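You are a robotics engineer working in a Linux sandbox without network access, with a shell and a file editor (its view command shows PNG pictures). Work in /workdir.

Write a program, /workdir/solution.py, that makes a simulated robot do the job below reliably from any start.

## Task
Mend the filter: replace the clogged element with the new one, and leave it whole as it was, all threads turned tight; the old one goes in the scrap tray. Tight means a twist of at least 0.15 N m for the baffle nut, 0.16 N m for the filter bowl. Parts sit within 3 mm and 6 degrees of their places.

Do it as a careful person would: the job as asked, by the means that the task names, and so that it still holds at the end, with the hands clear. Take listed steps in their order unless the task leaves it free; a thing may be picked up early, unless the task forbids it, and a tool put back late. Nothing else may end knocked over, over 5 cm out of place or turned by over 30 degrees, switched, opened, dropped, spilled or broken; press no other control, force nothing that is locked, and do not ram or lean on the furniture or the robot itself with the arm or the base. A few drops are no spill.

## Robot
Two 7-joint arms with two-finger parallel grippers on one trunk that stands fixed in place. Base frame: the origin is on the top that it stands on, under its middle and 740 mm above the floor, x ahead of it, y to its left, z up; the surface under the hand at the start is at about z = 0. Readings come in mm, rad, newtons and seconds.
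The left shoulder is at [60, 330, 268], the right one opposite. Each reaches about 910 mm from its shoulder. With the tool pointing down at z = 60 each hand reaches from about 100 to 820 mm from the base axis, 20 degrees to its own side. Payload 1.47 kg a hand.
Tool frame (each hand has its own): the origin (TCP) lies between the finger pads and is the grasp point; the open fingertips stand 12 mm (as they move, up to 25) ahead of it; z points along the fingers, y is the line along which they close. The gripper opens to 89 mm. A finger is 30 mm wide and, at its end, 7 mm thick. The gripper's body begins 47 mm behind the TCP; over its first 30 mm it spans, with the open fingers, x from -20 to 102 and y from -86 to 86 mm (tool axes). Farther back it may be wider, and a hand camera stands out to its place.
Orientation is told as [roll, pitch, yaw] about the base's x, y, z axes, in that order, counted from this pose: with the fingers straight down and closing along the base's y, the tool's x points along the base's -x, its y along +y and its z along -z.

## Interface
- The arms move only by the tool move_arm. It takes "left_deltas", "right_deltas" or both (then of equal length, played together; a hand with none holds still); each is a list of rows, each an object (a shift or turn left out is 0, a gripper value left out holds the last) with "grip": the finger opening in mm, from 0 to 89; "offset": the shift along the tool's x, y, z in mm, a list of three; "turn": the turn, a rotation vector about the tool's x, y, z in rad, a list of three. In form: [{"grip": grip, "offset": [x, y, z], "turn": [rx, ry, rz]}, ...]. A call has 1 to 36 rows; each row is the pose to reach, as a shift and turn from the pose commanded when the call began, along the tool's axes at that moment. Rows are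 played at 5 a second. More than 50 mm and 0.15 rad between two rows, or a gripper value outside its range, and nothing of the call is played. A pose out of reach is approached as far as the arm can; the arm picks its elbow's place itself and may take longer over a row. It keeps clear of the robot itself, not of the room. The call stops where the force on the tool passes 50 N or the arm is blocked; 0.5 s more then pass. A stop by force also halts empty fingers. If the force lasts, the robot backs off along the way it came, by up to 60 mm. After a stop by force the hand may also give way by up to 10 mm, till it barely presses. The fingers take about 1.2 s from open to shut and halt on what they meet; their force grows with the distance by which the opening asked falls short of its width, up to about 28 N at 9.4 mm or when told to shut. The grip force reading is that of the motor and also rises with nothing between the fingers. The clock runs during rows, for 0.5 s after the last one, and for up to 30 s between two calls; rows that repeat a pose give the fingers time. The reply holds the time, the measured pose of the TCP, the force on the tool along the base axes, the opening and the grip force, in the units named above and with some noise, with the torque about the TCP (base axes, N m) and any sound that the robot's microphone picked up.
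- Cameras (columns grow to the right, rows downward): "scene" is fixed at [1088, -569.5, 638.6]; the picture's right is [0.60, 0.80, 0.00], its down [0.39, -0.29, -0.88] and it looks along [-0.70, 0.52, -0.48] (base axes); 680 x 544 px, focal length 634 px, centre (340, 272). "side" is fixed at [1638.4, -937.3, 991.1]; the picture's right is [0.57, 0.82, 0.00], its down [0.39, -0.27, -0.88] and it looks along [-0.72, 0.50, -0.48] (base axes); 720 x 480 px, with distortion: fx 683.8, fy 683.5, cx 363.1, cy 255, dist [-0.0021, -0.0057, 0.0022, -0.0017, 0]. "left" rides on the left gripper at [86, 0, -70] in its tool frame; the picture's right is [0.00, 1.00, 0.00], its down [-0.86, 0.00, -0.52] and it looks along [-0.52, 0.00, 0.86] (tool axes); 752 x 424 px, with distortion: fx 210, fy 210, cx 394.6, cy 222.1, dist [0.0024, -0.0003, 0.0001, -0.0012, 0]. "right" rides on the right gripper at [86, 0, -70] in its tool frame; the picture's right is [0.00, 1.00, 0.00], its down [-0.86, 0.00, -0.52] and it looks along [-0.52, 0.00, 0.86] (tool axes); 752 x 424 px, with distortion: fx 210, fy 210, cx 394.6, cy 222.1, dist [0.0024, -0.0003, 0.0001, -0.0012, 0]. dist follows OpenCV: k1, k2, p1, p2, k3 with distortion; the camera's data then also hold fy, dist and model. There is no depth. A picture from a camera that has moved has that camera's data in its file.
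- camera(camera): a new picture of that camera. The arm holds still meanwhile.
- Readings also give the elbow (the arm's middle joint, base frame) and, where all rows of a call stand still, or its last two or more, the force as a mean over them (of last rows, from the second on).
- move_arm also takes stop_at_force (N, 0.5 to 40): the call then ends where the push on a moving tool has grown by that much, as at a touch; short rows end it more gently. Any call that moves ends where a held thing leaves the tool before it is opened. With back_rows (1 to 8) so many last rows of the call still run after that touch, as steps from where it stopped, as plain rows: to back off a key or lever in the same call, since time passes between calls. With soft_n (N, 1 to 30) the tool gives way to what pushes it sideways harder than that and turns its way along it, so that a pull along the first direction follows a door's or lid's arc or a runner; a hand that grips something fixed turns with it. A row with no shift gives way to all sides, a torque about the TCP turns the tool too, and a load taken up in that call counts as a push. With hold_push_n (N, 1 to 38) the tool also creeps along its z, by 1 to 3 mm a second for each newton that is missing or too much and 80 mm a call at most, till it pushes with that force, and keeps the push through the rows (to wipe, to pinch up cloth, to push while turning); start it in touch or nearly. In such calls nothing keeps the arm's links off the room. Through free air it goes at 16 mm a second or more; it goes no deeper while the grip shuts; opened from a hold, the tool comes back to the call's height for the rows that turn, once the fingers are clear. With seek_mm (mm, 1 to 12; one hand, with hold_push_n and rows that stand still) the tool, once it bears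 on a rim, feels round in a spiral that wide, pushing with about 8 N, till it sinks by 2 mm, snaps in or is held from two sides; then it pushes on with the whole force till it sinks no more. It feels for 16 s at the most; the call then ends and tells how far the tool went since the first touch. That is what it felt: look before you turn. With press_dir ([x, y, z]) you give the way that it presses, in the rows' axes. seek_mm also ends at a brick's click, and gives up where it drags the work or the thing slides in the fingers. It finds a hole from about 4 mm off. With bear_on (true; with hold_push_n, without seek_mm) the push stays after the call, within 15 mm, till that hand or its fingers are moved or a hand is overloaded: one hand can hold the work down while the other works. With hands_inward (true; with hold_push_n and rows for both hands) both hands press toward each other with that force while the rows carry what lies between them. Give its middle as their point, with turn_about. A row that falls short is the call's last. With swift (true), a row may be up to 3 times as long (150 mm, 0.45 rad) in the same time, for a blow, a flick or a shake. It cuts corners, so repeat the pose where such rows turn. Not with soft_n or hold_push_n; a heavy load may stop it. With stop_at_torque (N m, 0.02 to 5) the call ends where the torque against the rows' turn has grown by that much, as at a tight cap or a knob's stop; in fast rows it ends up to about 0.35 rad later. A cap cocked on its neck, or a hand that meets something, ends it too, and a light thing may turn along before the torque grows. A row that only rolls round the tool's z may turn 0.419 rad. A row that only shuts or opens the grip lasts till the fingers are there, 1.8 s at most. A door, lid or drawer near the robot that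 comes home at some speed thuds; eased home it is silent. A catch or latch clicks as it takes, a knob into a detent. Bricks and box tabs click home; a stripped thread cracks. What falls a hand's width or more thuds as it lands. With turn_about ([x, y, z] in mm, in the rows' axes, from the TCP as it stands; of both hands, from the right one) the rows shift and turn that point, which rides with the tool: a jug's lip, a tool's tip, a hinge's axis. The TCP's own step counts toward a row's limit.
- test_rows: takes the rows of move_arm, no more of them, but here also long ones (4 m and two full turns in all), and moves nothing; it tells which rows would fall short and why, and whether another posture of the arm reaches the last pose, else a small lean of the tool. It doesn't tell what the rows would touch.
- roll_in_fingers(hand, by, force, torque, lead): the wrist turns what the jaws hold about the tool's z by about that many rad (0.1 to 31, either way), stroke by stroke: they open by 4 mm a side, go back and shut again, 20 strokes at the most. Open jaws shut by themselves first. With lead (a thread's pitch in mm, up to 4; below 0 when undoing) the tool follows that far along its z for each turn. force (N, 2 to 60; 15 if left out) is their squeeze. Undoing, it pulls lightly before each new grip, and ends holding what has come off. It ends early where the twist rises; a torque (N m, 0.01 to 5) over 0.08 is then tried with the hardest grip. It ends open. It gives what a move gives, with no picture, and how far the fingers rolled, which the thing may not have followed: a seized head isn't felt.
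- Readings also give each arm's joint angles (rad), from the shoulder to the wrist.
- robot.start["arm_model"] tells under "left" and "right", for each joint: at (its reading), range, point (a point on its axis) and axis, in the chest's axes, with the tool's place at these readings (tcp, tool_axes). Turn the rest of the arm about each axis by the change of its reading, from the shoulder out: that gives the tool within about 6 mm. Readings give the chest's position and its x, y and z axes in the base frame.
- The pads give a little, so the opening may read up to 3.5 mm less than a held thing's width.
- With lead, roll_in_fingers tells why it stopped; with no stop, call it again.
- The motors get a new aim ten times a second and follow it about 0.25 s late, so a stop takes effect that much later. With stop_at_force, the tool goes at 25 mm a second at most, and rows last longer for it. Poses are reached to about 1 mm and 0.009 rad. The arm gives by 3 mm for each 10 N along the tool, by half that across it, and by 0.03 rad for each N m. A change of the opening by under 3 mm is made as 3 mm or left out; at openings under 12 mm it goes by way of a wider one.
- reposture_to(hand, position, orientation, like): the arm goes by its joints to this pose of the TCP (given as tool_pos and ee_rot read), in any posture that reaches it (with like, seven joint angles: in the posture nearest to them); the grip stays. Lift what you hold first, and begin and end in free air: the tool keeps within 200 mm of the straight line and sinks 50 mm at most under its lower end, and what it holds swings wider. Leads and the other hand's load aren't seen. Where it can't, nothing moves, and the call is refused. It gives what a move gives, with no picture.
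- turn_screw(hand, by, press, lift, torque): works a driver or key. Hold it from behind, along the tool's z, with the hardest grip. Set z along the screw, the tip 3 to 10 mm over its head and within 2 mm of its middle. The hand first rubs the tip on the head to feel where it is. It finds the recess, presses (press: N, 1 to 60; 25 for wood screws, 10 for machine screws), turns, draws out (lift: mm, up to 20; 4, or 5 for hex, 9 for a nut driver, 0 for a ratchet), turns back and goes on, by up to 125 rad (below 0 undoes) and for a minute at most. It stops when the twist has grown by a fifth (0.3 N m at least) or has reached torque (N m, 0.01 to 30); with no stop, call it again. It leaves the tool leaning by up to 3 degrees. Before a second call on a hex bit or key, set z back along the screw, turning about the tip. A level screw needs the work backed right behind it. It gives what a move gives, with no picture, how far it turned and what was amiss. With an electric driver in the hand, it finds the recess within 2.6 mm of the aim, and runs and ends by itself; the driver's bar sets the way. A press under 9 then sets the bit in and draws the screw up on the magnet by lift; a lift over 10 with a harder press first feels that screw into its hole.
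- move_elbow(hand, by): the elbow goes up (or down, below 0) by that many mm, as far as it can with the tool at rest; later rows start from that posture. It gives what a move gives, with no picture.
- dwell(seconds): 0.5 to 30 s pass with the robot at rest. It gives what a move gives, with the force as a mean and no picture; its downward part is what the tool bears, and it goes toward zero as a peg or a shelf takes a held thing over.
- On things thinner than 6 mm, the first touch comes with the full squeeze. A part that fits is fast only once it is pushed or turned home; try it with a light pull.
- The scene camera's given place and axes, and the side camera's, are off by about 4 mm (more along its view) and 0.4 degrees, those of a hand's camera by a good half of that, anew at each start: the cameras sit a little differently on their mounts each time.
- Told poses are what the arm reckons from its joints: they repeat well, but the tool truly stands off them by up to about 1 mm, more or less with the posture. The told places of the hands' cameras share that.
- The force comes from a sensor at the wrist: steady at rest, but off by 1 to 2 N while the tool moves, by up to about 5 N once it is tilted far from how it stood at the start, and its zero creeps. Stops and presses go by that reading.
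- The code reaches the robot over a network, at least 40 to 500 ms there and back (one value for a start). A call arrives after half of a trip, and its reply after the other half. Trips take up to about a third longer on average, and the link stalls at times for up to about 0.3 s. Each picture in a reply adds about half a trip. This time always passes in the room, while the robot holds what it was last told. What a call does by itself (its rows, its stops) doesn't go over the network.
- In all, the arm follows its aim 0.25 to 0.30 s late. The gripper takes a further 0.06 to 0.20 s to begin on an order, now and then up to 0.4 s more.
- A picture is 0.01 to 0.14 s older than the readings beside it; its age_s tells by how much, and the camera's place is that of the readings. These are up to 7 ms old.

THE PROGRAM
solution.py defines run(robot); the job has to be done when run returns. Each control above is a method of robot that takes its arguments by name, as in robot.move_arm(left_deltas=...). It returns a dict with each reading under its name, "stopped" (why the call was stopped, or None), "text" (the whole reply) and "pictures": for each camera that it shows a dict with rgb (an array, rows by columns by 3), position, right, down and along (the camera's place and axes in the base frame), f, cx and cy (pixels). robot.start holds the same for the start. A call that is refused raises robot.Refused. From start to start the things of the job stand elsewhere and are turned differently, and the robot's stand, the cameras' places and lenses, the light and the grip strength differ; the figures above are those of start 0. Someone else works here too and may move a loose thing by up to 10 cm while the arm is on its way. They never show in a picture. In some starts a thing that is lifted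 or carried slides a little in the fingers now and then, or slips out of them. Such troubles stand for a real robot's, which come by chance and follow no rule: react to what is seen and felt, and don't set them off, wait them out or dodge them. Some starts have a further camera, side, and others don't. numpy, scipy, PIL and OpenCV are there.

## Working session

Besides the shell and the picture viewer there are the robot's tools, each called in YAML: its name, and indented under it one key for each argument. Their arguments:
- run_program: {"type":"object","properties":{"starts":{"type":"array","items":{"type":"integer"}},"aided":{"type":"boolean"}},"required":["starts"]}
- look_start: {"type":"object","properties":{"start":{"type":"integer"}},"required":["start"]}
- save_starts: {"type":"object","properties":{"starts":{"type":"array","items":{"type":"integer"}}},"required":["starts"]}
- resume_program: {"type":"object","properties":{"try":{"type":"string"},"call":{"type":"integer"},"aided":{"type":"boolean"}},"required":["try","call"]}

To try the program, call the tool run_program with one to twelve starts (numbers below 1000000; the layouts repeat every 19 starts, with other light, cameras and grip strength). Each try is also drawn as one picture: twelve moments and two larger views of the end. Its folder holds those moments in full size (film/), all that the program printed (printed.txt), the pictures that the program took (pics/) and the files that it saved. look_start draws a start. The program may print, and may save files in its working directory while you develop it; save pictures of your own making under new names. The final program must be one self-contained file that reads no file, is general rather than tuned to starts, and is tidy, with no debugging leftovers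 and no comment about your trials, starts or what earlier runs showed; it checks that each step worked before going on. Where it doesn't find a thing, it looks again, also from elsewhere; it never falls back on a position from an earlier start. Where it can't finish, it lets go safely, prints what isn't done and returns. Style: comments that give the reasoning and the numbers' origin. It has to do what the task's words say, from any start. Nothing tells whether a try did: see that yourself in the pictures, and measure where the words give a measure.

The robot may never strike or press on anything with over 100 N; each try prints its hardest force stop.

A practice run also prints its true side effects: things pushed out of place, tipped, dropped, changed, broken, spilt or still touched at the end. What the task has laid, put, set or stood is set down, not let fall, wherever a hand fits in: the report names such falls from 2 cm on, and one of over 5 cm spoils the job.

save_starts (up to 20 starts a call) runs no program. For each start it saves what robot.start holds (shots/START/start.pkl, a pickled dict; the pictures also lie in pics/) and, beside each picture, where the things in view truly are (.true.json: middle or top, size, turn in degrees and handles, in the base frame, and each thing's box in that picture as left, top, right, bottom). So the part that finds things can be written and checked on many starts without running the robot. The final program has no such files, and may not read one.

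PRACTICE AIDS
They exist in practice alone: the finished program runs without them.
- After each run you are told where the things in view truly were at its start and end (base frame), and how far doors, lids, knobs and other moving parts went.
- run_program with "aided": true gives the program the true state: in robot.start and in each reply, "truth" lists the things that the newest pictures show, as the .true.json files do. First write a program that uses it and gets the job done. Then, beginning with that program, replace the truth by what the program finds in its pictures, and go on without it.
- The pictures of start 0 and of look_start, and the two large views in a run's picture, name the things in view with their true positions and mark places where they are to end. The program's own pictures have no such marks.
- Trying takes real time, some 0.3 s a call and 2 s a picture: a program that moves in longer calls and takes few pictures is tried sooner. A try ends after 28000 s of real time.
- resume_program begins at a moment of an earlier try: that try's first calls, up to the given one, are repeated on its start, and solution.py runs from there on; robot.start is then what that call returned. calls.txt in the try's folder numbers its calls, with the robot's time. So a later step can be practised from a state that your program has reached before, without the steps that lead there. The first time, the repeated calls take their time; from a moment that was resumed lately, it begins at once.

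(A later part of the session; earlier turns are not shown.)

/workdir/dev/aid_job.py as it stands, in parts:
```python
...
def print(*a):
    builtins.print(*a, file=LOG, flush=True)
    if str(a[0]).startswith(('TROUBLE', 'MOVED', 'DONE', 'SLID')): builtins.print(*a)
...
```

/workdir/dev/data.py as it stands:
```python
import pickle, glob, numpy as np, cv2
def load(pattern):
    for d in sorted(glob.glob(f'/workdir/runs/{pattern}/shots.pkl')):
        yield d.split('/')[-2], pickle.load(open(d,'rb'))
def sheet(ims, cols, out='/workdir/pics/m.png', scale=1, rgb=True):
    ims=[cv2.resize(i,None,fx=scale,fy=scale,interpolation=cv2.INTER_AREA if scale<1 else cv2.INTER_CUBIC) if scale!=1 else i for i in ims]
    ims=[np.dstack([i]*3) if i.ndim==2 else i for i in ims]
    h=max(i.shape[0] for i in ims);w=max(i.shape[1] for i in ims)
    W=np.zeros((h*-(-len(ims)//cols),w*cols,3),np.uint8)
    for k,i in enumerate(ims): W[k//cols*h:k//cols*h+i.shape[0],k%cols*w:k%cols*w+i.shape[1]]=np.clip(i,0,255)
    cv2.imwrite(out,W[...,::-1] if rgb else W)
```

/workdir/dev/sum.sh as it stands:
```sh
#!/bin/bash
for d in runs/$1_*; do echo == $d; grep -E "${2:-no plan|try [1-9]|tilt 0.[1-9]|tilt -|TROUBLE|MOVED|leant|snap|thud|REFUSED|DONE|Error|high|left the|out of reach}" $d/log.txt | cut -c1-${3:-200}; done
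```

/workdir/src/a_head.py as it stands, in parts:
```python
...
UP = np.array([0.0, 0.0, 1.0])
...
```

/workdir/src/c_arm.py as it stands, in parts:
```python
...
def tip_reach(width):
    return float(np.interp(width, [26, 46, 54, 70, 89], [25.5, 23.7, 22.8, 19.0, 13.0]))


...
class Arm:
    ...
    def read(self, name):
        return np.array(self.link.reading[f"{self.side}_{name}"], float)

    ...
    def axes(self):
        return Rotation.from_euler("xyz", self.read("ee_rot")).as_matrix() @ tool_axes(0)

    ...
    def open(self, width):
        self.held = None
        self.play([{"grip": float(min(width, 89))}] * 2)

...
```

```bash
cd /workdir; dev/sum.sh 020 "no plan|try [1-9]|tilt 0.[1-9]|tilt -|leant|thud|REFUSED|Error|left the|out of reach|^high|TOUCH" 120
```

```text
== runs/020_start41
   plan right try 1 of 402 room 29 psi 2.17 tilt 0.00 r 439 top 174
high new element 42.6 [0.9 0.1]
high after seek 0.2
high baffle nut 3.0 [0.3 0.8]
high after seek -0.9
TOUCH 110 109.8 12.0
high filter bowl -1.2 [0.  0.5]
TOUCH 138 138.1 23.9
high bowl guard 0.6 [-0.2  0.2]
TOUCH 115 115.2 48.1
  801.6 r move [171.4, -182.8, 137.3, 3.02, -0.0] w=48.3 F=[0.1, 1.9, 0.0] elb=(r185 rad-227 out-103) ['stopped in row 2
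TOUCH 114 114.1 48.1
== runs/020_start44
   plan right try 3 of 12 room 19 psi 4.08 tilt 0.00 r 339 top 167
   plan right try 1 of 2 room 10 psi 1.57 tilt 0.00 r 248 top 105
   plan right try 1 of 2 room 10 psi 1.57 tilt 0.00 r 248 top 104
high new element 0.6 [-0.1  1. ]
high baffle nut -0.2 [0.3 0.1]
TOUCH 110 109.9 12.1
high filter bowl -0.5 [-0.3  0.1]
TOUCH 138 137.9 23.6
high bowl guard 0.3 [-0.1  0.4]
TOUCH 115 115.1 48.5
  814.5 r move [192.2, -151.7, 137.1, 3.07, 0.0] w=48.8 F=[1.7, 2.8, 0.6] elb=(r222 rad-178 out-101) ['stopped in row 2 
TOUCH 114 113.7 48.5
== runs/020_start46
   plan left try 0 of 4 room 9 psi 3.53 tilt 0.75 r 838 top 174
high new element 0.2 [ 0.  -0.6]
high baffle nut 1.7 [0.4 0. ]
TOUCH 110 110.2 12.0
high filter bowl -0.6 [0.1 0.3]
TOUCH 138 138.1 24.3
high bowl guard 1.3 [ 0.2 -0.5]
TOUCH 115 115.3 48.1
  842.8 l move [598.2, 57.5, 146.5, 3.28, -0.0] w=48.1 F=[0.4, -0.1, 0.7] elb=(r603 rad192 out8) ['stopped in row 2 (lef
TOUCH 114 114.2 48.1
== runs/020_start48
high new element 41.4 [-0.1  0.3]
high after seek -0.7
high baffle nut 0.7 [-0.8  0. ]
TOUCH 110 109.7 11.9
high filter bowl -1.1 [-0.5 -0.2]
TOUCH 138 137.6 24.5
high bowl guard 0.6 [-0.5  0.2]
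TOUCH 115 126.2 47.9
  829.8 r move [242.8, -111.5, 141.6, 2.4, 0.0] w=47.6 F=[0.1, 0.0, 0.7] elb=(r285 rad-101 out-96) ['stopped in row 2 (r
TOUCH 114 114.9 47.9
== runs/020_start49
   plan right try 1 of 13 room 20 psi 5.47 tilt 0.00 r 439 top 167
high new element 0.3 [0.9 0.3]
high baffle nut -0.6 [1.  0.3]
TOUCH 110 109.6 12.0
high filter bowl -0.9 [0.7 0.1]
TOUCH 138 138.0 23.7
high bowl guard 33.7 [0.4 0.6]
high after seek -0.2
TOUCH 115 114.9 48.0
  824.4 r move [313.4, -182.8, 137.9, 2.52, -0.0] w=48.3 F=[1.1, 1.5, 0.1] elb=(r293 rad-91 out-66) ['stopped in row 2 (
TOUCH 114 113.7 48.0
== runs/020_start50
high new element 41.6 [ 0.3 -0.1]
high after seek 0.2
high baffle nut 0.4 [-0.  0.]
TOUCH 110 109.9 12.0
high filter bowl -0.3 [0.3 0.1]
TOUCH 138 137.9 24.5
high bowl guard 0.8 [0.8 0.2]
TOUCH 115 114.8 48.0
  785.8 r move [500.0, -57.0, 137.8, 1.74, 0.0] w=46.5 F=[1.0, 0.1, 1.6] elb=(r518 rad126 out3) ['stopped in row 2 (righ
TOUCH 114 114.3 46.5
== runs/020_start51
  455.1 r move [456.9, -342.7, 65.3, 4.68, 0.0] w=0.0 F=[0.7, -0.2, 0.0] elb=(r397 rad70 out-30) rel=[ 0.3 -4.9 48.3] ti
== runs/020_start52
high new element 41.8 [0.1 0.9]
high after seek 0.4
   no plan right [343. 143.  17.] 16 right hand would fall short: row 9, 10, 11, 12, 13 (row 9: joint 1, 7 at its end (1
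  455.0 r move [315.1, 65.7, 240.8, 6.45, 0.0] w=88.8 F=[-0.2, -0.5, -0.5] elb=(r471 rad63 out119) ['right hand out of r
== runs/020_start53
   plan left try 0 of 58 room 19 psi 2.86 tilt 0.49 r 801 top 173
high new element -0.1 [ 0.5 -0.3]
high baffle nut 0.2 [ 0.1 -0.3]
TOUCH 110 109.6 12.0
high filter bowl -1.1 [-0.4  0.6]
TOUCH 138 137.9 23.9
high bowl guard 1.5 [-0.2 -0.3]
TOUCH 115 114.9 48.1
  924.1 l move [598.3, 58.2, 147.4, 2.34, -0.0] w=47.7 F=[0.3, 1.3, -0.6] elb=(r603 rad192 out19) ['stopped in row 2 (le
TOUCH 114 113.9 47.7
== runs/020_start54
   plan left try 0 of 24 room 15 psi 3.20 tilt 0.63 r 827 top 174
high new element 41.1 [ 0.8 -0.6]
high after seek -0.2
high baffle nut -0.3 [0.2 0. ]
TOUCH 110 109.9 12.0
high filter bowl -0.4 [0.2 0. ]
TOUCH 138 137.9 24.4
high bowl guard 0.4 [0.5 0. ]
TOUCH 115 115.1 48.0
  884.0 l move [600.1, 57.4, 137.3, 0.74, 0.0] w=46.8 F=[1.2, -0.6, 1.8] elb=(r605 rad196 out53) ['stopped in row 2 (lef
TOUCH 114 113.9 46.8
== runs/020_start55
  400.9 l move [217.1, 220.8, 80.4, 2.97, 0.0] w=26.8 F=[-0.8, -0.4, 1.0] elb=(r191 rad-193 out-72) rel=[-0.2 -0.2 17.4]
  401.8 l move [216.9, 220.7, 80.3, 2.97, 0.0] w=26.8 F=[-0.4, -0.3, 0.7] elb=(r191 rad-193 out-72) rel=[ 0.  -0.3 17.3]
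high new element 0.1 [0.  0.1]
high baffle nut -0.3 [ 0.  -0.1]
TOUCH 110 109.7 12.4
high filter bowl -1.2 [-0.3 -0.5]
TOUCH 138 137.9 23.6
high bowl guard 0.8 [0.2 0. ]
TOUCH 115 115.1 48.1
  796.3 l move [192.9, 50.5, 137.5, 1.66, -0.0] w=47.2 F=[-0.2, 0.1, 0.3] elb=(r309 rad-71 out27) ['stopped in row 2 (le
TOUCH 114 120.9 47.5
== runs/020_start56
   no plan right [ 194. -278.   23.] 16 right hand would fall short: row 10, 11, 12, 13, 14, 15, 16 (row 10: joint 2, 7 
   plan right try 0 of 82 room 28 psi 5.44 tilt 0.26 r 146 top 154
  442.2 r move [196.6, -279.6, 48.2, 5.79, 0.27] w=50.1 F=[0.0, 0.6, -0.2] elb=(r146 rad-132 out-110) ["right hand out o
   plan right try 5 of 82 room 33 psi 5.47 tilt 0.49 r 148 top 108
   plan right try 0 of 12 room 25 psi 5.48 tilt 0.49 r 332 top 79
   plan right try 1 of 16 room 57 psi 5.18 tilt 0.00 r 310 top 175
high new element 0.0 [0.1 0.2]
   no plan right [131. 192.  17.] 12 right hand would fall short: row 9, 10, 11, 12 (row 9: joint 7 at its end (1 is at 
```

```bash
cd /workdir
echo 52; tail -12 runs/020_start52/log.txt | cut -c1-420; echo 55; grep -B2 -A3 "400.9 l" runs/020_start55/log.txt | cut -c1-360; echo 56;  tail -5 runs/020_start56/log.txt | cut -c1-360; grep "442.2 r" runs/020_start56/log.txt | cut -c1-360;  echo 51; grep -B3 -A3 "SLID" runs/020_start51/log.txt | cut -c1-200; grep -B3 -A1 TROUBLE runs/020_start51/log.txt | cut -c1-400; echo 50;  grep -B3 -A1 -E "SLID|MOVED" runs/020_start50/log.txt | cut -c1-150
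```

```text
52
  431.6 r move [313.1, -181.1, 138.8, 5.98, -0.0] w=26.0 F=[-0.3, -0.8, -0.6] elb=(r294 rad-72 out189) rel=[ 0.2  0.1 17.8] tilt=0 ["stopped in row 4 (right hand): the force on the tool changed by as much as was asked; the commanded pose now lies on the row's line, as far along as the tool got"]
high new element 41.8 [0.1 0.9]
  439.8 r move [313.3, -182.3, 97.4, 5.98, 0.0] w=26.0 F=[-0.1, 0.0, 0.4] elb=(r293 rad-53 out177) rel=[ 0.3  0.2 18.4] tilt=0 ['the right tool went since the first touch: [0.3, -1.4, 0.1]', 'stopped in row 5 (right hand): it sank and bears again, or is held from two sides; the commanded pose is now the measured one']
high after seek 0.4
  441.2 r move [313.3, -182.3, 97.4, 5.98, 0.0] w=38.0 F=[0.2, -0.5, -0.1] elb=(r293 rad-53 out177) 
  443.0 r move [313.3, -182.7, 149.9, 5.98, 0.0] w=38.0 F=[-0.2, -0.5, -0.3] elb=(r293 rad-78 out187) 
   plan right try 0 of 16 room 49 psi 5.45 tilt 0.00 r 471 top 161
MOVED baffle nut [315.0, 66.0, 7.0] -> [343.0, 143.0, 7.0] 0 -28.0
  446.4 r move [315.0, 66.4, 73.5, 6.44, 0.0] w=48.8 F=[-0.1, -0.7, -0.5] elb=(r471 rad123 out143) 
   no plan right [343. 143.  17.] 16 right hand would fall short: row 9, 10, 11, 12, 13 (row 9: joint 1, 7 at its end (1 is at the shoulder); short by 3.0 mm and 1.239 rad; another posture of the a
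TROUBLE cannot pick
  455.0 r move [315.1, 65.7, 240.8, 6.45, 0.0] w=88.8 F=[-0.2, -0.5, -0.5] elb=(r471 rad63 out119) ['right hand out of reach, approached as far as the arm can: row 13 (row 13: the arm would meet the other arm; short by 6.0 mm and 0.0 rad)']
55
   plan left try 0 of 495 room 29 psi 3.58 tilt 0.00 r 191 top 174
  399.9 l move [216.7, 220.4, 83.1, 2.97, 0.0] w=26.8 F=[-0.7, -0.1, 1.1] elb=(r191 rad-195 out-57) rel=[ 0.2 -0.6 18.1] tilt=0 
  400.9 l move [217.1, 220.8, 80.4, 2.97, 0.0] w=26.8 F=[-0.8, -0.4, 1.0] elb=(r191 rad-193 out-72) rel=[-0.2 -0.2 17.4] tilt=0 ["left hand out of reach, approached as far as the arm can: row 1 (row 1: the arm would meet the robot's body; short by 9.0 mm and 0.0 rad)"]
  401.8 l move [216.9, 220.7, 80.3, 2.97, 0.0] w=26.8 F=[-0.4, -0.3, 0.7] elb=(r191 rad-193 out-72) rel=[ 0.  -0.3 17.3] tilt=0 ["left hand out of reach, approached as far as the arm can: row 1 (row 1: the arm would meet the robot's body; short by 3.0 mm and 0.0 rad)"]
MOVED clogged element [217.0, 221.0, 63.0] -> [217.0, 221.0, 21.0] 0 -166.0
  403.1 l move [216.9, 220.7, 80.3, 2.97, 0.0] w=38.0 F=[-0.4, -0.3, 0.9] elb=(r191 rad-193 out-72) 
56
  492.3 r move [193.1, -49.7, 96.9, 6.31, 0.0] w=38.1 F=[-0.1, 0.8, 0.2] elb=(r310 rad-24 out-235) 
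  494.3 r move [193.0, -49.3, 150.3, 6.31, 0.0] w=38.1 F=[-0.3, 0.3, -0.1] elb=(r311 rad-40 out-236) 
   no plan right [131. 192.  17.] 12 right hand would fall short: row 9, 10, 11, 12 (row 9: joint 7 at its end (1 is at the shoulder); short by 3.0 mm and 0.785 rad; another posture of the arm reac
TROUBLE cannot pick
  505.8 r move [193.0, -49.6, 250.0, 6.31, 0.0] w=88.8 F=[0.0, 0.7, -0.4] elb=(r310 rad-43 out-231) 
  442.2 r move [196.6, -279.6, 48.2, 5.79, 0.27] w=50.1 F=[0.0, 0.6, -0.2] elb=(r146 rad-132 out-110) ["right hand out of reach, approached as far as the arm can: row 7 (row 7: the arm would meet the robot's body; short by 6.0 mm and 0.0 rad)"]
51
  176.8 r move [207.3, -216.2, 157.0, 7.58, 0.01] w=46.4 F=[0.2, -0.6, -0.5] elb=(r186 rad-119 out271) rel=[-0.4  0.3 24. ] tilt=1 
  178.7 r move [207.1, -216.4, 205.1, 7.58, 0.01] w=46.4 F=[0.2, -0.4, -0.7] elb=(r186 rad-89 out282) rel=[ 0.3 -0.1 24.1] tilt=1 
   plan right try 0 of 15 room 35 psi 5.35 tilt 0.00 r 297 top 220
SLID 183.7 filter bowl [ 0.3 -0.1 24.1] [-0.1  0.7 29.3] 0
  183.7 r move [165.2, -52.7, 120.3, 6.56, 0.0] w=46.0 F=[0.1, -0.8, -0.3] elb=(r297 rad-66 out155) rel=[-0.1  0.7 29.3] tilt=0 
  185.6 r move [164.9, -51.9, 95.4, 6.56, -0.0] w=46.0 F=[0.1, -0.5, -0.1] elb=(r297 rad-51 out146) rel=[-0.2  0.8 29.4] tilt=0 
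  187.5 r move [165.0, -51.6, 81.0, 6.56, -0.0] w=46.0 F=[0.6, -0.4, 0.9] elb=(r298 rad-39 out138) rel=[-0.   0.5 30. ] tilt=0 ["stopped in row 6 (right hand): the force on the tool changed by as much
  450.7 r move [457.0, -342.6, 34.7, 4.68, -0.0] w=49.7 F=[0.5, -0.1, 0.4] elb=(r397 rad95 out-61) 
  452.7 r move [457.3, -342.7, 34.8, 4.68, -0.0] w=26.0 F=[0.5, -0.3, 1.0] elb=(r398 rad95 out-61) 
  455.1 r move [456.9, -342.7, 65.3, 4.68, 0.0] w=0.0 F=[0.7, -0.2, 0.0] elb=(r397 rad70 out-30) rel=[ 0.3 -4.9 48.3] tilt=0 ['stopped in row 4 (right hand): the held thing left the tool; the commanded pose is now the measured one']
TROUBLE the new element slipped out of the fingers
  463.3 r move [456.9, -342.6, 250.3, 4.68, 0.01] w=88.8 F=[0.2, -0.2, 0.6] elb=(r397 rad-17 out91) 
50
  425.1 r move [499.8, -58.0, 97.1, 3.82, 0.01] w=37.2 F=[0.2, -0.5, 0.3] elb=(r517 rad142 out71) 
  427.0 r move [500.3, -58.0, 149.9, 3.82, 0.01] w=37.2 F=[0.2, -0.3, 0.2] elb=(r518 rad120 out57) 
   plan right try 0 of 13 room 29 psi 3.90 tilt 0.00 r 344 top 161
MOVED baffle nut [381.0, -205.0, 7.0] -> [442.0, -217.0, 7.0] 0 -22.0
  430.1 r move [380.2, -205.2, 74.6, 4.27, -0.01] w=49.2 F=[0.2, -0.2, 0.2] elb=(r344 rad16 out-33) 
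--
  641.2 r move [355.2, -91.4, 75.3, 4.01, 0.0] w=46.0 F=[0.3, -0.3, 1.0] elb=(r380 rad47 out-2) 
  642.9 r move [354.7, -91.8, 105.3, 4.01, 0.0] w=46.0 F=[0.3, -0.3, -0.1] elb=(r379 rad24 out-12) rel=[-0.6 -0.4 24.3] tilt=0 
   plan right try 0 of 16 room 69 psi 3.33 tilt 0.00 r 518 top 218
SLID 646.5 filter bowl [-0.6 -0.4 24.3] [ 0.1  0.1 28.9] 0
  646.5 r move [500.9, -57.1, 199.9, 3.89, 0.0] w=46.0 F=[0.1, -0.2, 0.2] elb=(r519 rad106 out15) rel=[ 0.1  0.1 28.9] tilt=0 
```

```bash
cd /workdir && grep -A1 ROLL runs/020_start41/log.txt | cut -c1-520; for d in runs/020_*; do echo $d; grep -A1 "ROLL.*torque" $d/log.txt | grep -v ROLL | grep -oE "rolled[^']*|stopped[^']*|by [0-9.-]+ rad[^']*" | cut -c1-110 | tr '\n' '|'; echo; done | cut -c1-900
```

```text
ROLL {'hand': 'right', 'by': -31, 'force': 30, 'lead': -2.0} [0.0, -0.02, 0.0] {'stopped': None, 'time_s': 117.4, 'fingers rolled': -14.329, 'strokes': 6}
  117.4 r roll [172.0, -182.0, 129.9, 7.81, 0.01] w=69.7 F=[-0.1, -0.1, -0.1] elb=(r186 rad-175 out223) ['fingers rolled: -14.329', 'strokes: 6']
ROLL {'hand': 'right', 'by': -31, 'force': 30, 'lead': -2.0} [0.01, 0.01, -0.01] {'stopped': 'it has come off its thread and is still held', 'time_s': 150.1, 'fingers rolled': -6.283, 'strokes': 3}
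  150.1 r roll [172.0, -180.4, 136.7, 7.81, 0.01] w=46.5 F=[0.1, -0.1, -0.5] elb=(r187 rad-161 out238) ['fingers rolled: -6.283', 'strokes: 3', 'stopped: it has come off its thread and is still held']
--
ROLL {'hand': 'right', 'by': -31, 'force': 30, 'lead': -1.0} [-0.06, 0.01, -0.02] {'stopped': None, 'time_s': 236.1, 'fingers rolled': -14.137, 'strokes': 6}
  236.1 r roll [172.1, -181.9, 127.0, 7.79, -0.01] w=37.3 F=[0.2, 0.3, 0.2] elb=(r186 rad-184 out217) ['fingers rolled: -14.137', 'strokes: 6']
ROLL {'hand': 'right', 'by': -31, 'force': 30, 'lead': -1.0} [-0.03, -0.03, -0.01] {'stopped': None, 'time_s': 311.2, 'fingers rolled': -15.708, 'strokes': 6}
  311.2 r roll [172.0, -181.2, 129.6, 7.8, -0.02] w=36.1 F=[-0.1, 0.2, 0.4] elb=(r186 rad-183 out221) ['fingers rolled: -15.708', 'strokes: 6']
ROLL {'hand': 'right', 'by': -31, 'force': 30, 'lead': -1.0} [-0.06, -0.06, -0.02] {'stopped': 'it has come off its thread and is still held', 'time_s': 356.9, 'fingers rolled': -9.425, 'strokes': 4}
  356.9 r roll [172.4, -182.0, 135.8, 7.81, -0.01] w=23.7 F=[-0.3, 0.3, 0.1] elb=(r186 rad-163 out242) ['fingers rolled: -9.425', 'strokes: 4', 'stopped: it has come off its thread and is still held']
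--
ROLL {'hand': 'right', 'by': 31, 'force': 30, 'lead': 1.0, 'torque': 0.22} [0.0, -0.01, -0.02] {'stopped': None, 'time_s': 516.2, 'fingers rolled': 17.628, 'strokes': 7}
  516.2 r roll [172.5, -181.3, 127.8, 0.83, 0.0] w=38.0 F=[0.0, 0.0, 0.3] elb=(r186 rad-191 out-191) ['fingers rolled: 17.628', 'strokes: 7']
ROLL {'hand': 'right', 'by': 31, 'force': 30, 'lead': 1.0, 'torque': 0.22} [-0.03, -0.02, -0.01] {'stopped': None, 'time_s': 578.9, 'fingers rolled': 15.359, 'strokes': 6}
  578.9 r roll [172.1, -182.3, 125.1, 1.16, -0.01] w=38.0 F=[0.0, 0.1, 0.9] elb=(r185 rad-204 out-173) ['fingers rolled: 15.359', 'strokes: 6']
ROLL {'hand': 'right', 'by': 31, 'force': 30, 'lead': 1.0, 'torque': 0.22} [0.01, -0.02, 0.0] {'stopped': 'the twist at the wrist rose to the torque asked for', 'time_s': 615.0, 'fingers rolled': 4.712, 'strokes': 4}
  615.0 r roll [172.2, -181.8, 124.3, 3.5, 0.0] w=37.5 F=[-0.1, -0.1, 0.8] elb=(r186 rad-231 out-53) ['fingers rolled: 4.712', 'strokes: 4', 'stopped: the twist at the wrist rose to the torque asked for']
ROLL {'hand': 'right', 'by': 1.5, 'force': 30, 'lead': 1.0, 'torque': 0.3} [0.0, -0.04, -0.01] {'stopped': 'the twist at the wrist rose to the torque asked for', 'time_s': 629.9, 'fingers rolled': 0.698, 'strokes': 2}
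  629.9 r roll [172.0, -181.7, 124.3, 3.33, 0.0] w=37.3 F=[-0.2, 0.0, 0.8] elb=(r186 rad-230 out-65) ['fingers rolled: 0.698', 'strokes: 2', 'stopped: the twist at the wrist rose to the torque asked for']
--
ROLL {'hand': 'right', 'by': 31, 'force': 30, 'lead': 2.0, 'torque': 0.22} [0.01, 0.0, 0.0] {'stopped': None, 'time_s': 721.4, 'fingers rolled': 17.453, 'strokes': 7}
  721.4 r roll [172.2, -182.4, 126.3, 1.56, -0.0] w=69.7 F=[0.1, 0.0, 1.0] elb=(r185 rad-202 out-178) ['fingers rolled: 17.453', 'strokes: 7']
ROLL {'hand': 'right', 'by': 31, 'force': 30, 'lead': 2.0, 'torque': 0.22} [0.0, -0.04, -0.01] {'stopped': 'the twist at the wrist rose to the torque asked for', 'time_s': 746.6, 'fingers rolled': 1.082, 'strokes': 3}
  746.6 r roll [172.3, -181.7, 126.1, 3.22, -0.0] w=69.2 F=[-0.2, 0.0, 0.9] elb=(r186 rad-225 out-84) ['fingers rolled: 1.082', 'strokes: 3', 'stopped: the twist at the wrist rose to the torque asked for']
ROLL {'hand': 'right', 'by': 1.5, 'force': 30, 'lead': 2.0, 'torque': 0.3} [0.01, 0.0, -0.01] {'stopped': 'the twist at the wrist rose to the torque asked for', 'time_s': 760.1, 'fingers rolled': 0.017, 'strokes': 2}
  760.1 r roll [172.0, -181.5, 126.2, 3.03, -0.01] w=68.1 F=[0.1, 0.0, 0.8] elb=(r186 rad-224 out-96) ['fingers rolled: 0.017', 'strokes: 2', 'stopped: the twist at the wrist rose to the torque asked for']
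runs/020_start41
rolled: 17.628|rolled: 15.359|rolled: 4.712|stopped: the twist at the wrist rose to the torque asked for|rolled: 0.698|stopped: the twist at the wrist rose to the torque asked for|rolled: 17.453|rolled: 1.082|stopped: the twist at the wrist rose to the torque asked for|rolled: 0.017|stopped: the twist at the wrist rose to the torque asked for|
runs/020_start44
rolled: 17.977|rolled: 15.533|rolled: 4.503|stopped: the twist at the wrist rose to the torque asked for|rolled: 0.681|stopped: the twist at the wrist rose to the torque asked for|rolled: 18.5|rolled: 0.017|stopped: the twist at the wrist rose to the torque asked for|rolled: 0.017|stopped: the twist at the wrist rose to the torque asked for|
runs/020_start46
rolled: 16.755|rolled: 15.708|rolled: 6.336|stopped: the twist at the wrist rose to the torque asked for|rolled: 0.017|stopped: the twist at the wrist rose to the torque asked for|rolled: 18.151|rolled: 0.524|stopped: the twist at the wrist rose to the torque asked for|rolled: 0.017|stopped: the twist at the wrist rose to the torque asked for|
runs/020_start48
rolled: 20.246|rolled: 15.708|rolled: 1.466|stopped: the twist at the wrist rose to the torque asked for|rolled: 0.017|stopped: the twist at the wrist rose to the torque asked for|rolled: 16.755|rolled: 1.885|stopped: the twist at the wrist rose to the torque asked for|rolled: 0.017|stopped: the twist at the wrist rose to the torque asked for|
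runs/020_start49
rolled: 21.118|rolled: 16.232|rolled: 0.349|stopped: the twist at the wrist rose to the torque asked for|rolled: 0.017|stopped: the twist at the wrist rose to the torque asked for|rolled: 18.151|rolled: 0.349|stopped: the twist at the wrist rose to the torque asked for|rolled: 0.017|stopped: the twist at the wrist rose to the torque asked for|
runs/020_start50
rolled: 18.5|rolled: 15.708|rolled: 3.752|stopped: the twist at the wrist rose to the torque asked for|rolled: 0.489|stopped: the twist at the wrist rose to the torque asked for|rolled: 17.785|stopped: the twist at the wrist rose to the torque asked for|rolled: 0.017|stopped: the twist at the wrist rose to the torque asked for|
runs/020_start51

runs/020_start52

runs/020_start53
rolled: 18.326|rolled: 15.708|rolled: 4.485|stopped: the twist at the wrist rose to the torque asked for|rolled: 0.017|stopped: the twist at the wrist rose to the torque asked for|rolled: 18.151|rolled: 0.524|stopped: the twist at the wrist rose to the torque asked for|rolled: 0.017|stopped: the twist at the wrist rose to the torque asked for|
runs/020_start54
rolled: 20.42|rolled: 15.882|rolled: 1.431|stopped: the twist at the wrist rose to the torque asked for|rolled: 0.017|stopped: the twist at the wrist rose to the torque asked for|rolled: 17.104|rolled: 1.466|stopped: the twist at the wrist rose to the torque asked for|rolled: 0.017|stopped: the twist at the wrist rose to the torque asked for|
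runs/020_start55
rolled: 19.722|rolled: 15.708|rolled: 2.304|stopped: the twist at the wrist rose to the torque asked for|rolled: 0.628|stopped: the twist at the wrist rose to the torque asked for|rolled: 17.977|rolled: 0.524|stopped: the twist at the wrist rose to the torque asked for|rolled: 0.017|stopped: the twist at the wrist rose to the torque asked for|
runs/020_start56
```

```bash
cd /workdir && grep -A18 "TOUCH 115" runs/020_start48/log.txt | cut -c1-170;  grep -A10 "TOUCH 115" runs/020_start53/log.txt | cut -c1-170; grep -A9 "TOUCH 115" runs/020_start50/log.txt | cut -c1-170
```

```text
TOUCH 115 126.2 47.9
  815.1 r move [243.4, -111.0, 148.7, 2.41, 0.0] w=47.9 F=[-0.5, -0.5, 1.4] elb=(r286 rad-102 out-97) 
  816.3 r move [243.2, -111.3, 146.9, 2.41, 0.0] w=47.6 F=[0.3, 0.2, 0.9] elb=(r285 rad-102 out-97) 
  817.5 r move [243.1, -111.3, 145.6, 2.41, 0.0] w=47.6 F=[0.3, 0.0, 0.5] elb=(r285 rad-101 out-96) 
  818.7 r move [243.3, -111.2, 143.5, 2.41, 0.0] w=47.6 F=[0.1, 0.1, 0.8] elb=(r285 rad-100 out-96) 
  819.9 r move [243.2, -111.3, 142.7, 2.41, 0.0] w=47.6 F=[0.1, 0.1, 0.6] elb=(r285 rad-100 out-96) 
  821.1 r move [243.0, -110.9, 140.6, 2.41, 0.01] w=47.9 F=[0.1, -1.3, 1.0] elb=(r285 rad-98 out-95) 
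  822.3 r move [242.9, -110.9, 139.7, 2.41, 0.01] w=47.9 F=[-0.1, -0.5, 1.2] elb=(r285 rad-98 out-96) 
  823.5 r move [242.8, -110.8, 138.2, 2.41, 0.0] w=47.9 F=[0.1, -0.2, 1.8] elb=(r285 rad-97 out-94) 
  824.7 r move [242.9, -110.6, 138.1, 2.41, 0.0] w=47.9 F=[-0.7, -1.2, 5.3] elb=(r286 rad-97 out-95) 
  825.9 r move [243.0, -110.5, 137.9, 2.41, 0.01] w=48.3 F=[-1.7, -2.1, 8.1] elb=(r286 rad-96 out-94) 
  827.1 r move [243.2, -110.3, 137.7, 2.41, 0.01] w=48.6 F=[-2.3, -3.1, 10.5] elb=(r286 rad-95 out-94) 
  828.3 r move [243.4, -110.4, 137.5, 2.41, 0.0] w=49.7 F=[-4.4, -2.4, 14.7] elb=(r286 rad-95 out-94) 
  829.8 r move [242.8, -111.5, 141.6, 2.4, 0.0] w=47.6 F=[0.1, 0.0, 0.7] elb=(r285 rad-101 out-96) ['stopped in row 2 (right hand): the held thing left the tool; the comm
  831.0 r move [242.9, -111.5, 149.8, 2.4, 0.0] w=47.6 F=[0.2, 0.0, 0.5] elb=(r285 rad-103 out-97) 
  832.2 r move [242.9, -111.5, 149.6, 2.4, 0.0] w=47.6 F=[0.1, 0.1, 0.5] elb=(r285 rad-103 out-97) 
  834.1 r move [242.7, -110.8, 138.4, 2.4, -0.0] w=47.9 F=[0.0, -0.2, 1.8] elb=(r285 rad-97 out-95) ["stopped in row 6 (right hand): the force on the tool changed by as m
TOUCH 114 114.9 47.9
  835.3 r move [242.7, -111.0, 141.5, 2.4, -0.0] w=47.6 F=[0.3, 0.0, 0.8] elb=(r285 rad-100 out-95) 
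TOUCH 115 114.9 48.1
  910.4 l move [600.1, 56.7, 138.3, 2.34, 0.01] w=48.1 F=[0.3, 1.2, 2.7] elb=(r605 rad194 out20) 
  911.7 l move [600.4, 56.4, 138.2, 2.34, 0.01] w=48.1 F=[-0.7, 1.5, 5.5] elb=(r606 rad194 out20) 
  913.0 l move [600.5, 56.5, 138.1, 2.34, 0.01] w=48.1 F=[-0.6, 0.8, 6.8] elb=(r606 rad194 out20) 
  914.2 l move [600.7, 56.3, 137.8, 2.34, 0.01] w=48.3 F=[-1.8, 1.6, 9.4] elb=(r606 rad195 out20) 
  915.5 l move [600.7, 56.2, 137.7, 2.34, 0.01] w=48.7 F=[-1.3, 1.9, 10.4] elb=(r606 rad194 out20) 
  916.8 l move [601.0, 56.2, 137.5, 2.34, 0.01] w=48.7 F=[-3.3, 2.7, 12.5] elb=(r606 rad195 out20) 
  918.1 l move [600.9, 56.1, 137.3, 2.34, 0.01] w=49.1 F=[-3.5, 3.3, 15.4] elb=(r606 rad195 out20) 
  919.4 l move [600.9, 56.2, 137.7, 2.34, 0.01] w=49.6 F=[-4.3, 3.9, 16.7] elb=(r606 rad195 out20) 
  921.2 l move [601.0, 56.7, 136.8, 2.34, 0.01] w=48.3 F=[-6.2, 4.8, 18.7] elb=(r606 rad195 out20) ['heard: snap']
  923.0 l move [600.5, 56.5, 137.1, 2.34, 0.0] w=47.7 F=[1.2, 0.6, 4.1] elb=(r606 rad195 out19) 
TOUCH 115 114.8 48.0
  775.3 r move [500.2, -56.9, 138.2, 1.74, -0.0] w=48.5 F=[0.2, -0.4, 2.8] elb=(r518 rad125 out3) 
  776.4 r move [500.5, -56.7, 138.1, 1.74, -0.0] w=48.5 F=[-1.2, -1.3, 6.3] elb=(r518 rad126 out2) 
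  777.4 r move [500.6, -56.8, 138.0, 1.74, -0.0] w=48.5 F=[-1.4, -0.8, 7.9] elb=(r518 rad125 out3) 
  778.5 r move [500.7, -56.6, 138.0, 1.74, -0.01] w=48.8 F=[-2.2, -1.2, 10.7] elb=(r519 rad125 out3) 
  779.5 r move [501.0, -56.5, 137.9, 1.74, -0.01] w=49.2 F=[-3.0, -1.8, 12.7] elb=(r519 rad127 out3) 
  780.6 r move [500.9, -56.2, 137.8, 1.74, -0.01] w=49.2 F=[-2.5, -2.3, 13.9] elb=(r519 rad127 out3) 
  781.6 r move [501.5, -56.0, 137.4, 1.74, -0.01] w=50.0 F=[-4.8, -3.1, 17.0] elb=(r520 rad127 out4) 
  782.7 r move [501.3, -56.0, 137.3, 1.74, -0.01] w=50.0 F=[-4.1, -2.6, 18.4] elb=(r519 rad126 out3) 
  783.8 r move [500.9, -56.9, 136.7, 1.75, -0.01] w=50.0 F=[-4.8, -4.0, 19.8] elb=(r519 rad127 out3) ['heard: snap']
```

```bash
cd /workdir
cat > src/d_view.py <<'E'


class View:
    def __init__(self, picture, hand=None, mount=np.zeros(6)):
        self.told = np.array(picture["position"], float), np.array([picture[k] for k in ("right", "down", "along")])
        self.focal = np.array([picture["f"], picture.get("fy", picture["f"])])
        self.centre = np.array([picture["cx"], picture["cy"]])
        self.dist = picture.get("dist", np.zeros(5))
        self.hand = hand
        self.remount(mount)
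        rgb = np.asarray(picture["rgb"], np.float32)
        self.clear = np.ones(rgb.shape[:2], np.float32)
        if hand:
            self.mask_hand(*hand)
        grid = np.stack(np.meshgrid(np.arange(120, 760, 12), np.arange(-330, 330, 12), 0), -1).reshape(-1, 3)
        pixels = self.project(grid)
        top = self.sample(rgb, pixels)[self.sample(self.clear, pixels) > 0.9]
        if len(top) < 30:
            top = rgb[self.clear > 0][::50]
        tint = np.exp(np.median(np.log((top + 1) / (top[:, 1:2] + 1)), axis=0))
        self.log = np.log(rgb / tint.astype(np.float32) / np.median(top[:, 1]) + 0.1)

    def remount(self, error):
        self.position = self.told[0] + error[:3] @ self.told[1]
        self.axes = Rotation.from_rotvec(error[3:]).as_matrix() @ self.told[1]

    def project(self, points):
        local = (points - self.position) @ self.axes.T
        x, y = np.moveaxis(local[..., :2] / np.maximum(local[..., 2:], 1), -1, 0).clip(-3, 3)
        k1, k2, p1, p2, k3 = self.dist
        r = x * x + y * y
        gain = 1 + r * (k1 + r * (k2 + r * k3))
        bent = np.stack([x * gain + 2 * p1 * x * y + p2 * (r + 2 * x * x),
                         y * gain + 2 * p2 * x * y + p1 * (r + 2 * y * y)], axis=-1)
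        return np.where(local[..., 2:] > 1, self.centre + self.focal * bent, -1000.0)

    @staticmethod
    def sample(image, pixels):
        flat = np.zeros((-(-pixels[..., 0].size // 1000) * 1000, 2), np.float32)
        flat[:pixels[..., 0].size] = pixels.reshape(-1, 2)
        values = cv2.remap(image, flat.reshape(-1, 1000, 2), None, cv2.INTER_LINEAR)
        return values.reshape(-1, *image.shape[2:])[:pixels[..., 0].size].reshape(pixels.shape[:-1] + image.shape[2:])

    def mask_hand(self, pos, axes, width):
        half, tip = width / 2, tip_reach(width)
        joints = [(half, half + 8, tip + 1), (half, half + 14, tip - 22), (half, half + 27, tip - 42), (min(half, 25), half + 45, -50)]
        blocks = [[(x, side * y, z) for x in (-17, 17) for inner, outer, z in pair for y in (inner - 1, outer + 1)]
                  for side in (-1, 1) for pair in zip(joints, joints[1:])]
        blocks.append([(x, y, z) for x in (-40, 40) for y in (-60, 60) for z in (-58, -70)])
        for block in blocks:
            pixels = self.project(pos + np.array(block) @ axes.T)
            cv2.fillConvexPoly(self.clear, cv2.convexHull(pixels.round().astype(np.int32)), 0)
E
cat > dev/v.py <<'E'
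import sys, os
sys.path.insert(0,'/workdir/dev')
from data import *
import glob as _g
exec('\n'.join(open(f).read() for f in sorted(_g.glob('/workdir/src/[a-e]_*.py'))))
def view(s, mount=np.zeros(6)):
    return View(s['pic'], (s['pos'], s['axes'], s['width']) if s['cam'] in ('left','right') and s.get('side',s['cam'])==s['cam'] else None, mount)
def foot(s, kind):
    t=s['truth'][kind.name]; return np.array(t['centre'],float)-UP*kind.height/2
E
python3 - <<'E'
import sys; sys.path.insert(0,'dev')
from v import *
ims=[]
n,S=next(load('020_start50'))
for i,s in enumerate(S): print(i,s['tag'],s['cam'],s['held'],end=' | ')
for i in (4,8,12,13,21,28):
    s=S[i]; v=view(s); im=s['pic']['rgb'].copy()
    c,_=cv2.findContours((v.clear<.5).astype(np.uint8),cv2.RETR_LIST,cv2.CHAIN_APPROX_NONE); cv2.drawContours(im,c,-1,(255,255,0),1); ims.append(im[170:])
sheet(ims,2,scale=.8)
E
```

```text
0 start scene None | 1 start right None | 2 start left None | 3 start side None | 4 park left None | 5 park right None | 6 park scene None | 7 cal right None | 8 cal right None | 9 cal right None | 10 cal right None | 11 before_off right None | 12 lifted right bowl guard | 13 before_put right bowl guard | 14 after_put right None | 15 before_off right None | 16 lifted right filter bowl | 17 before_put right filter bowl | 18 after_put right None | 19 before_off right None | 20 lifted right baffle nut | 21 before_put right baffle nut | 22 after_put right None | 23 before_off right None | 24 lifted right clogged element | 25 before_put right clogged element | 26 after_put right None | 27 before_pick right None | 28 gripped right new element | 29 before_on right new element | 30 after_on right None | 31 before_pick right None | 32 before_pick right None | 33 gripped right baffle nut | 34 before_on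 right baffle nut | 35 after_on right None | 36 before_pick right None | 37 gripped right filter bowl | 38 before_on right filter bowl | 39 after_on right None | 40 before_pick right None | 41 gripped right bowl guard | 42 before_on right bowl guard | 43 pushed right None | 44 after_on right None | 
```

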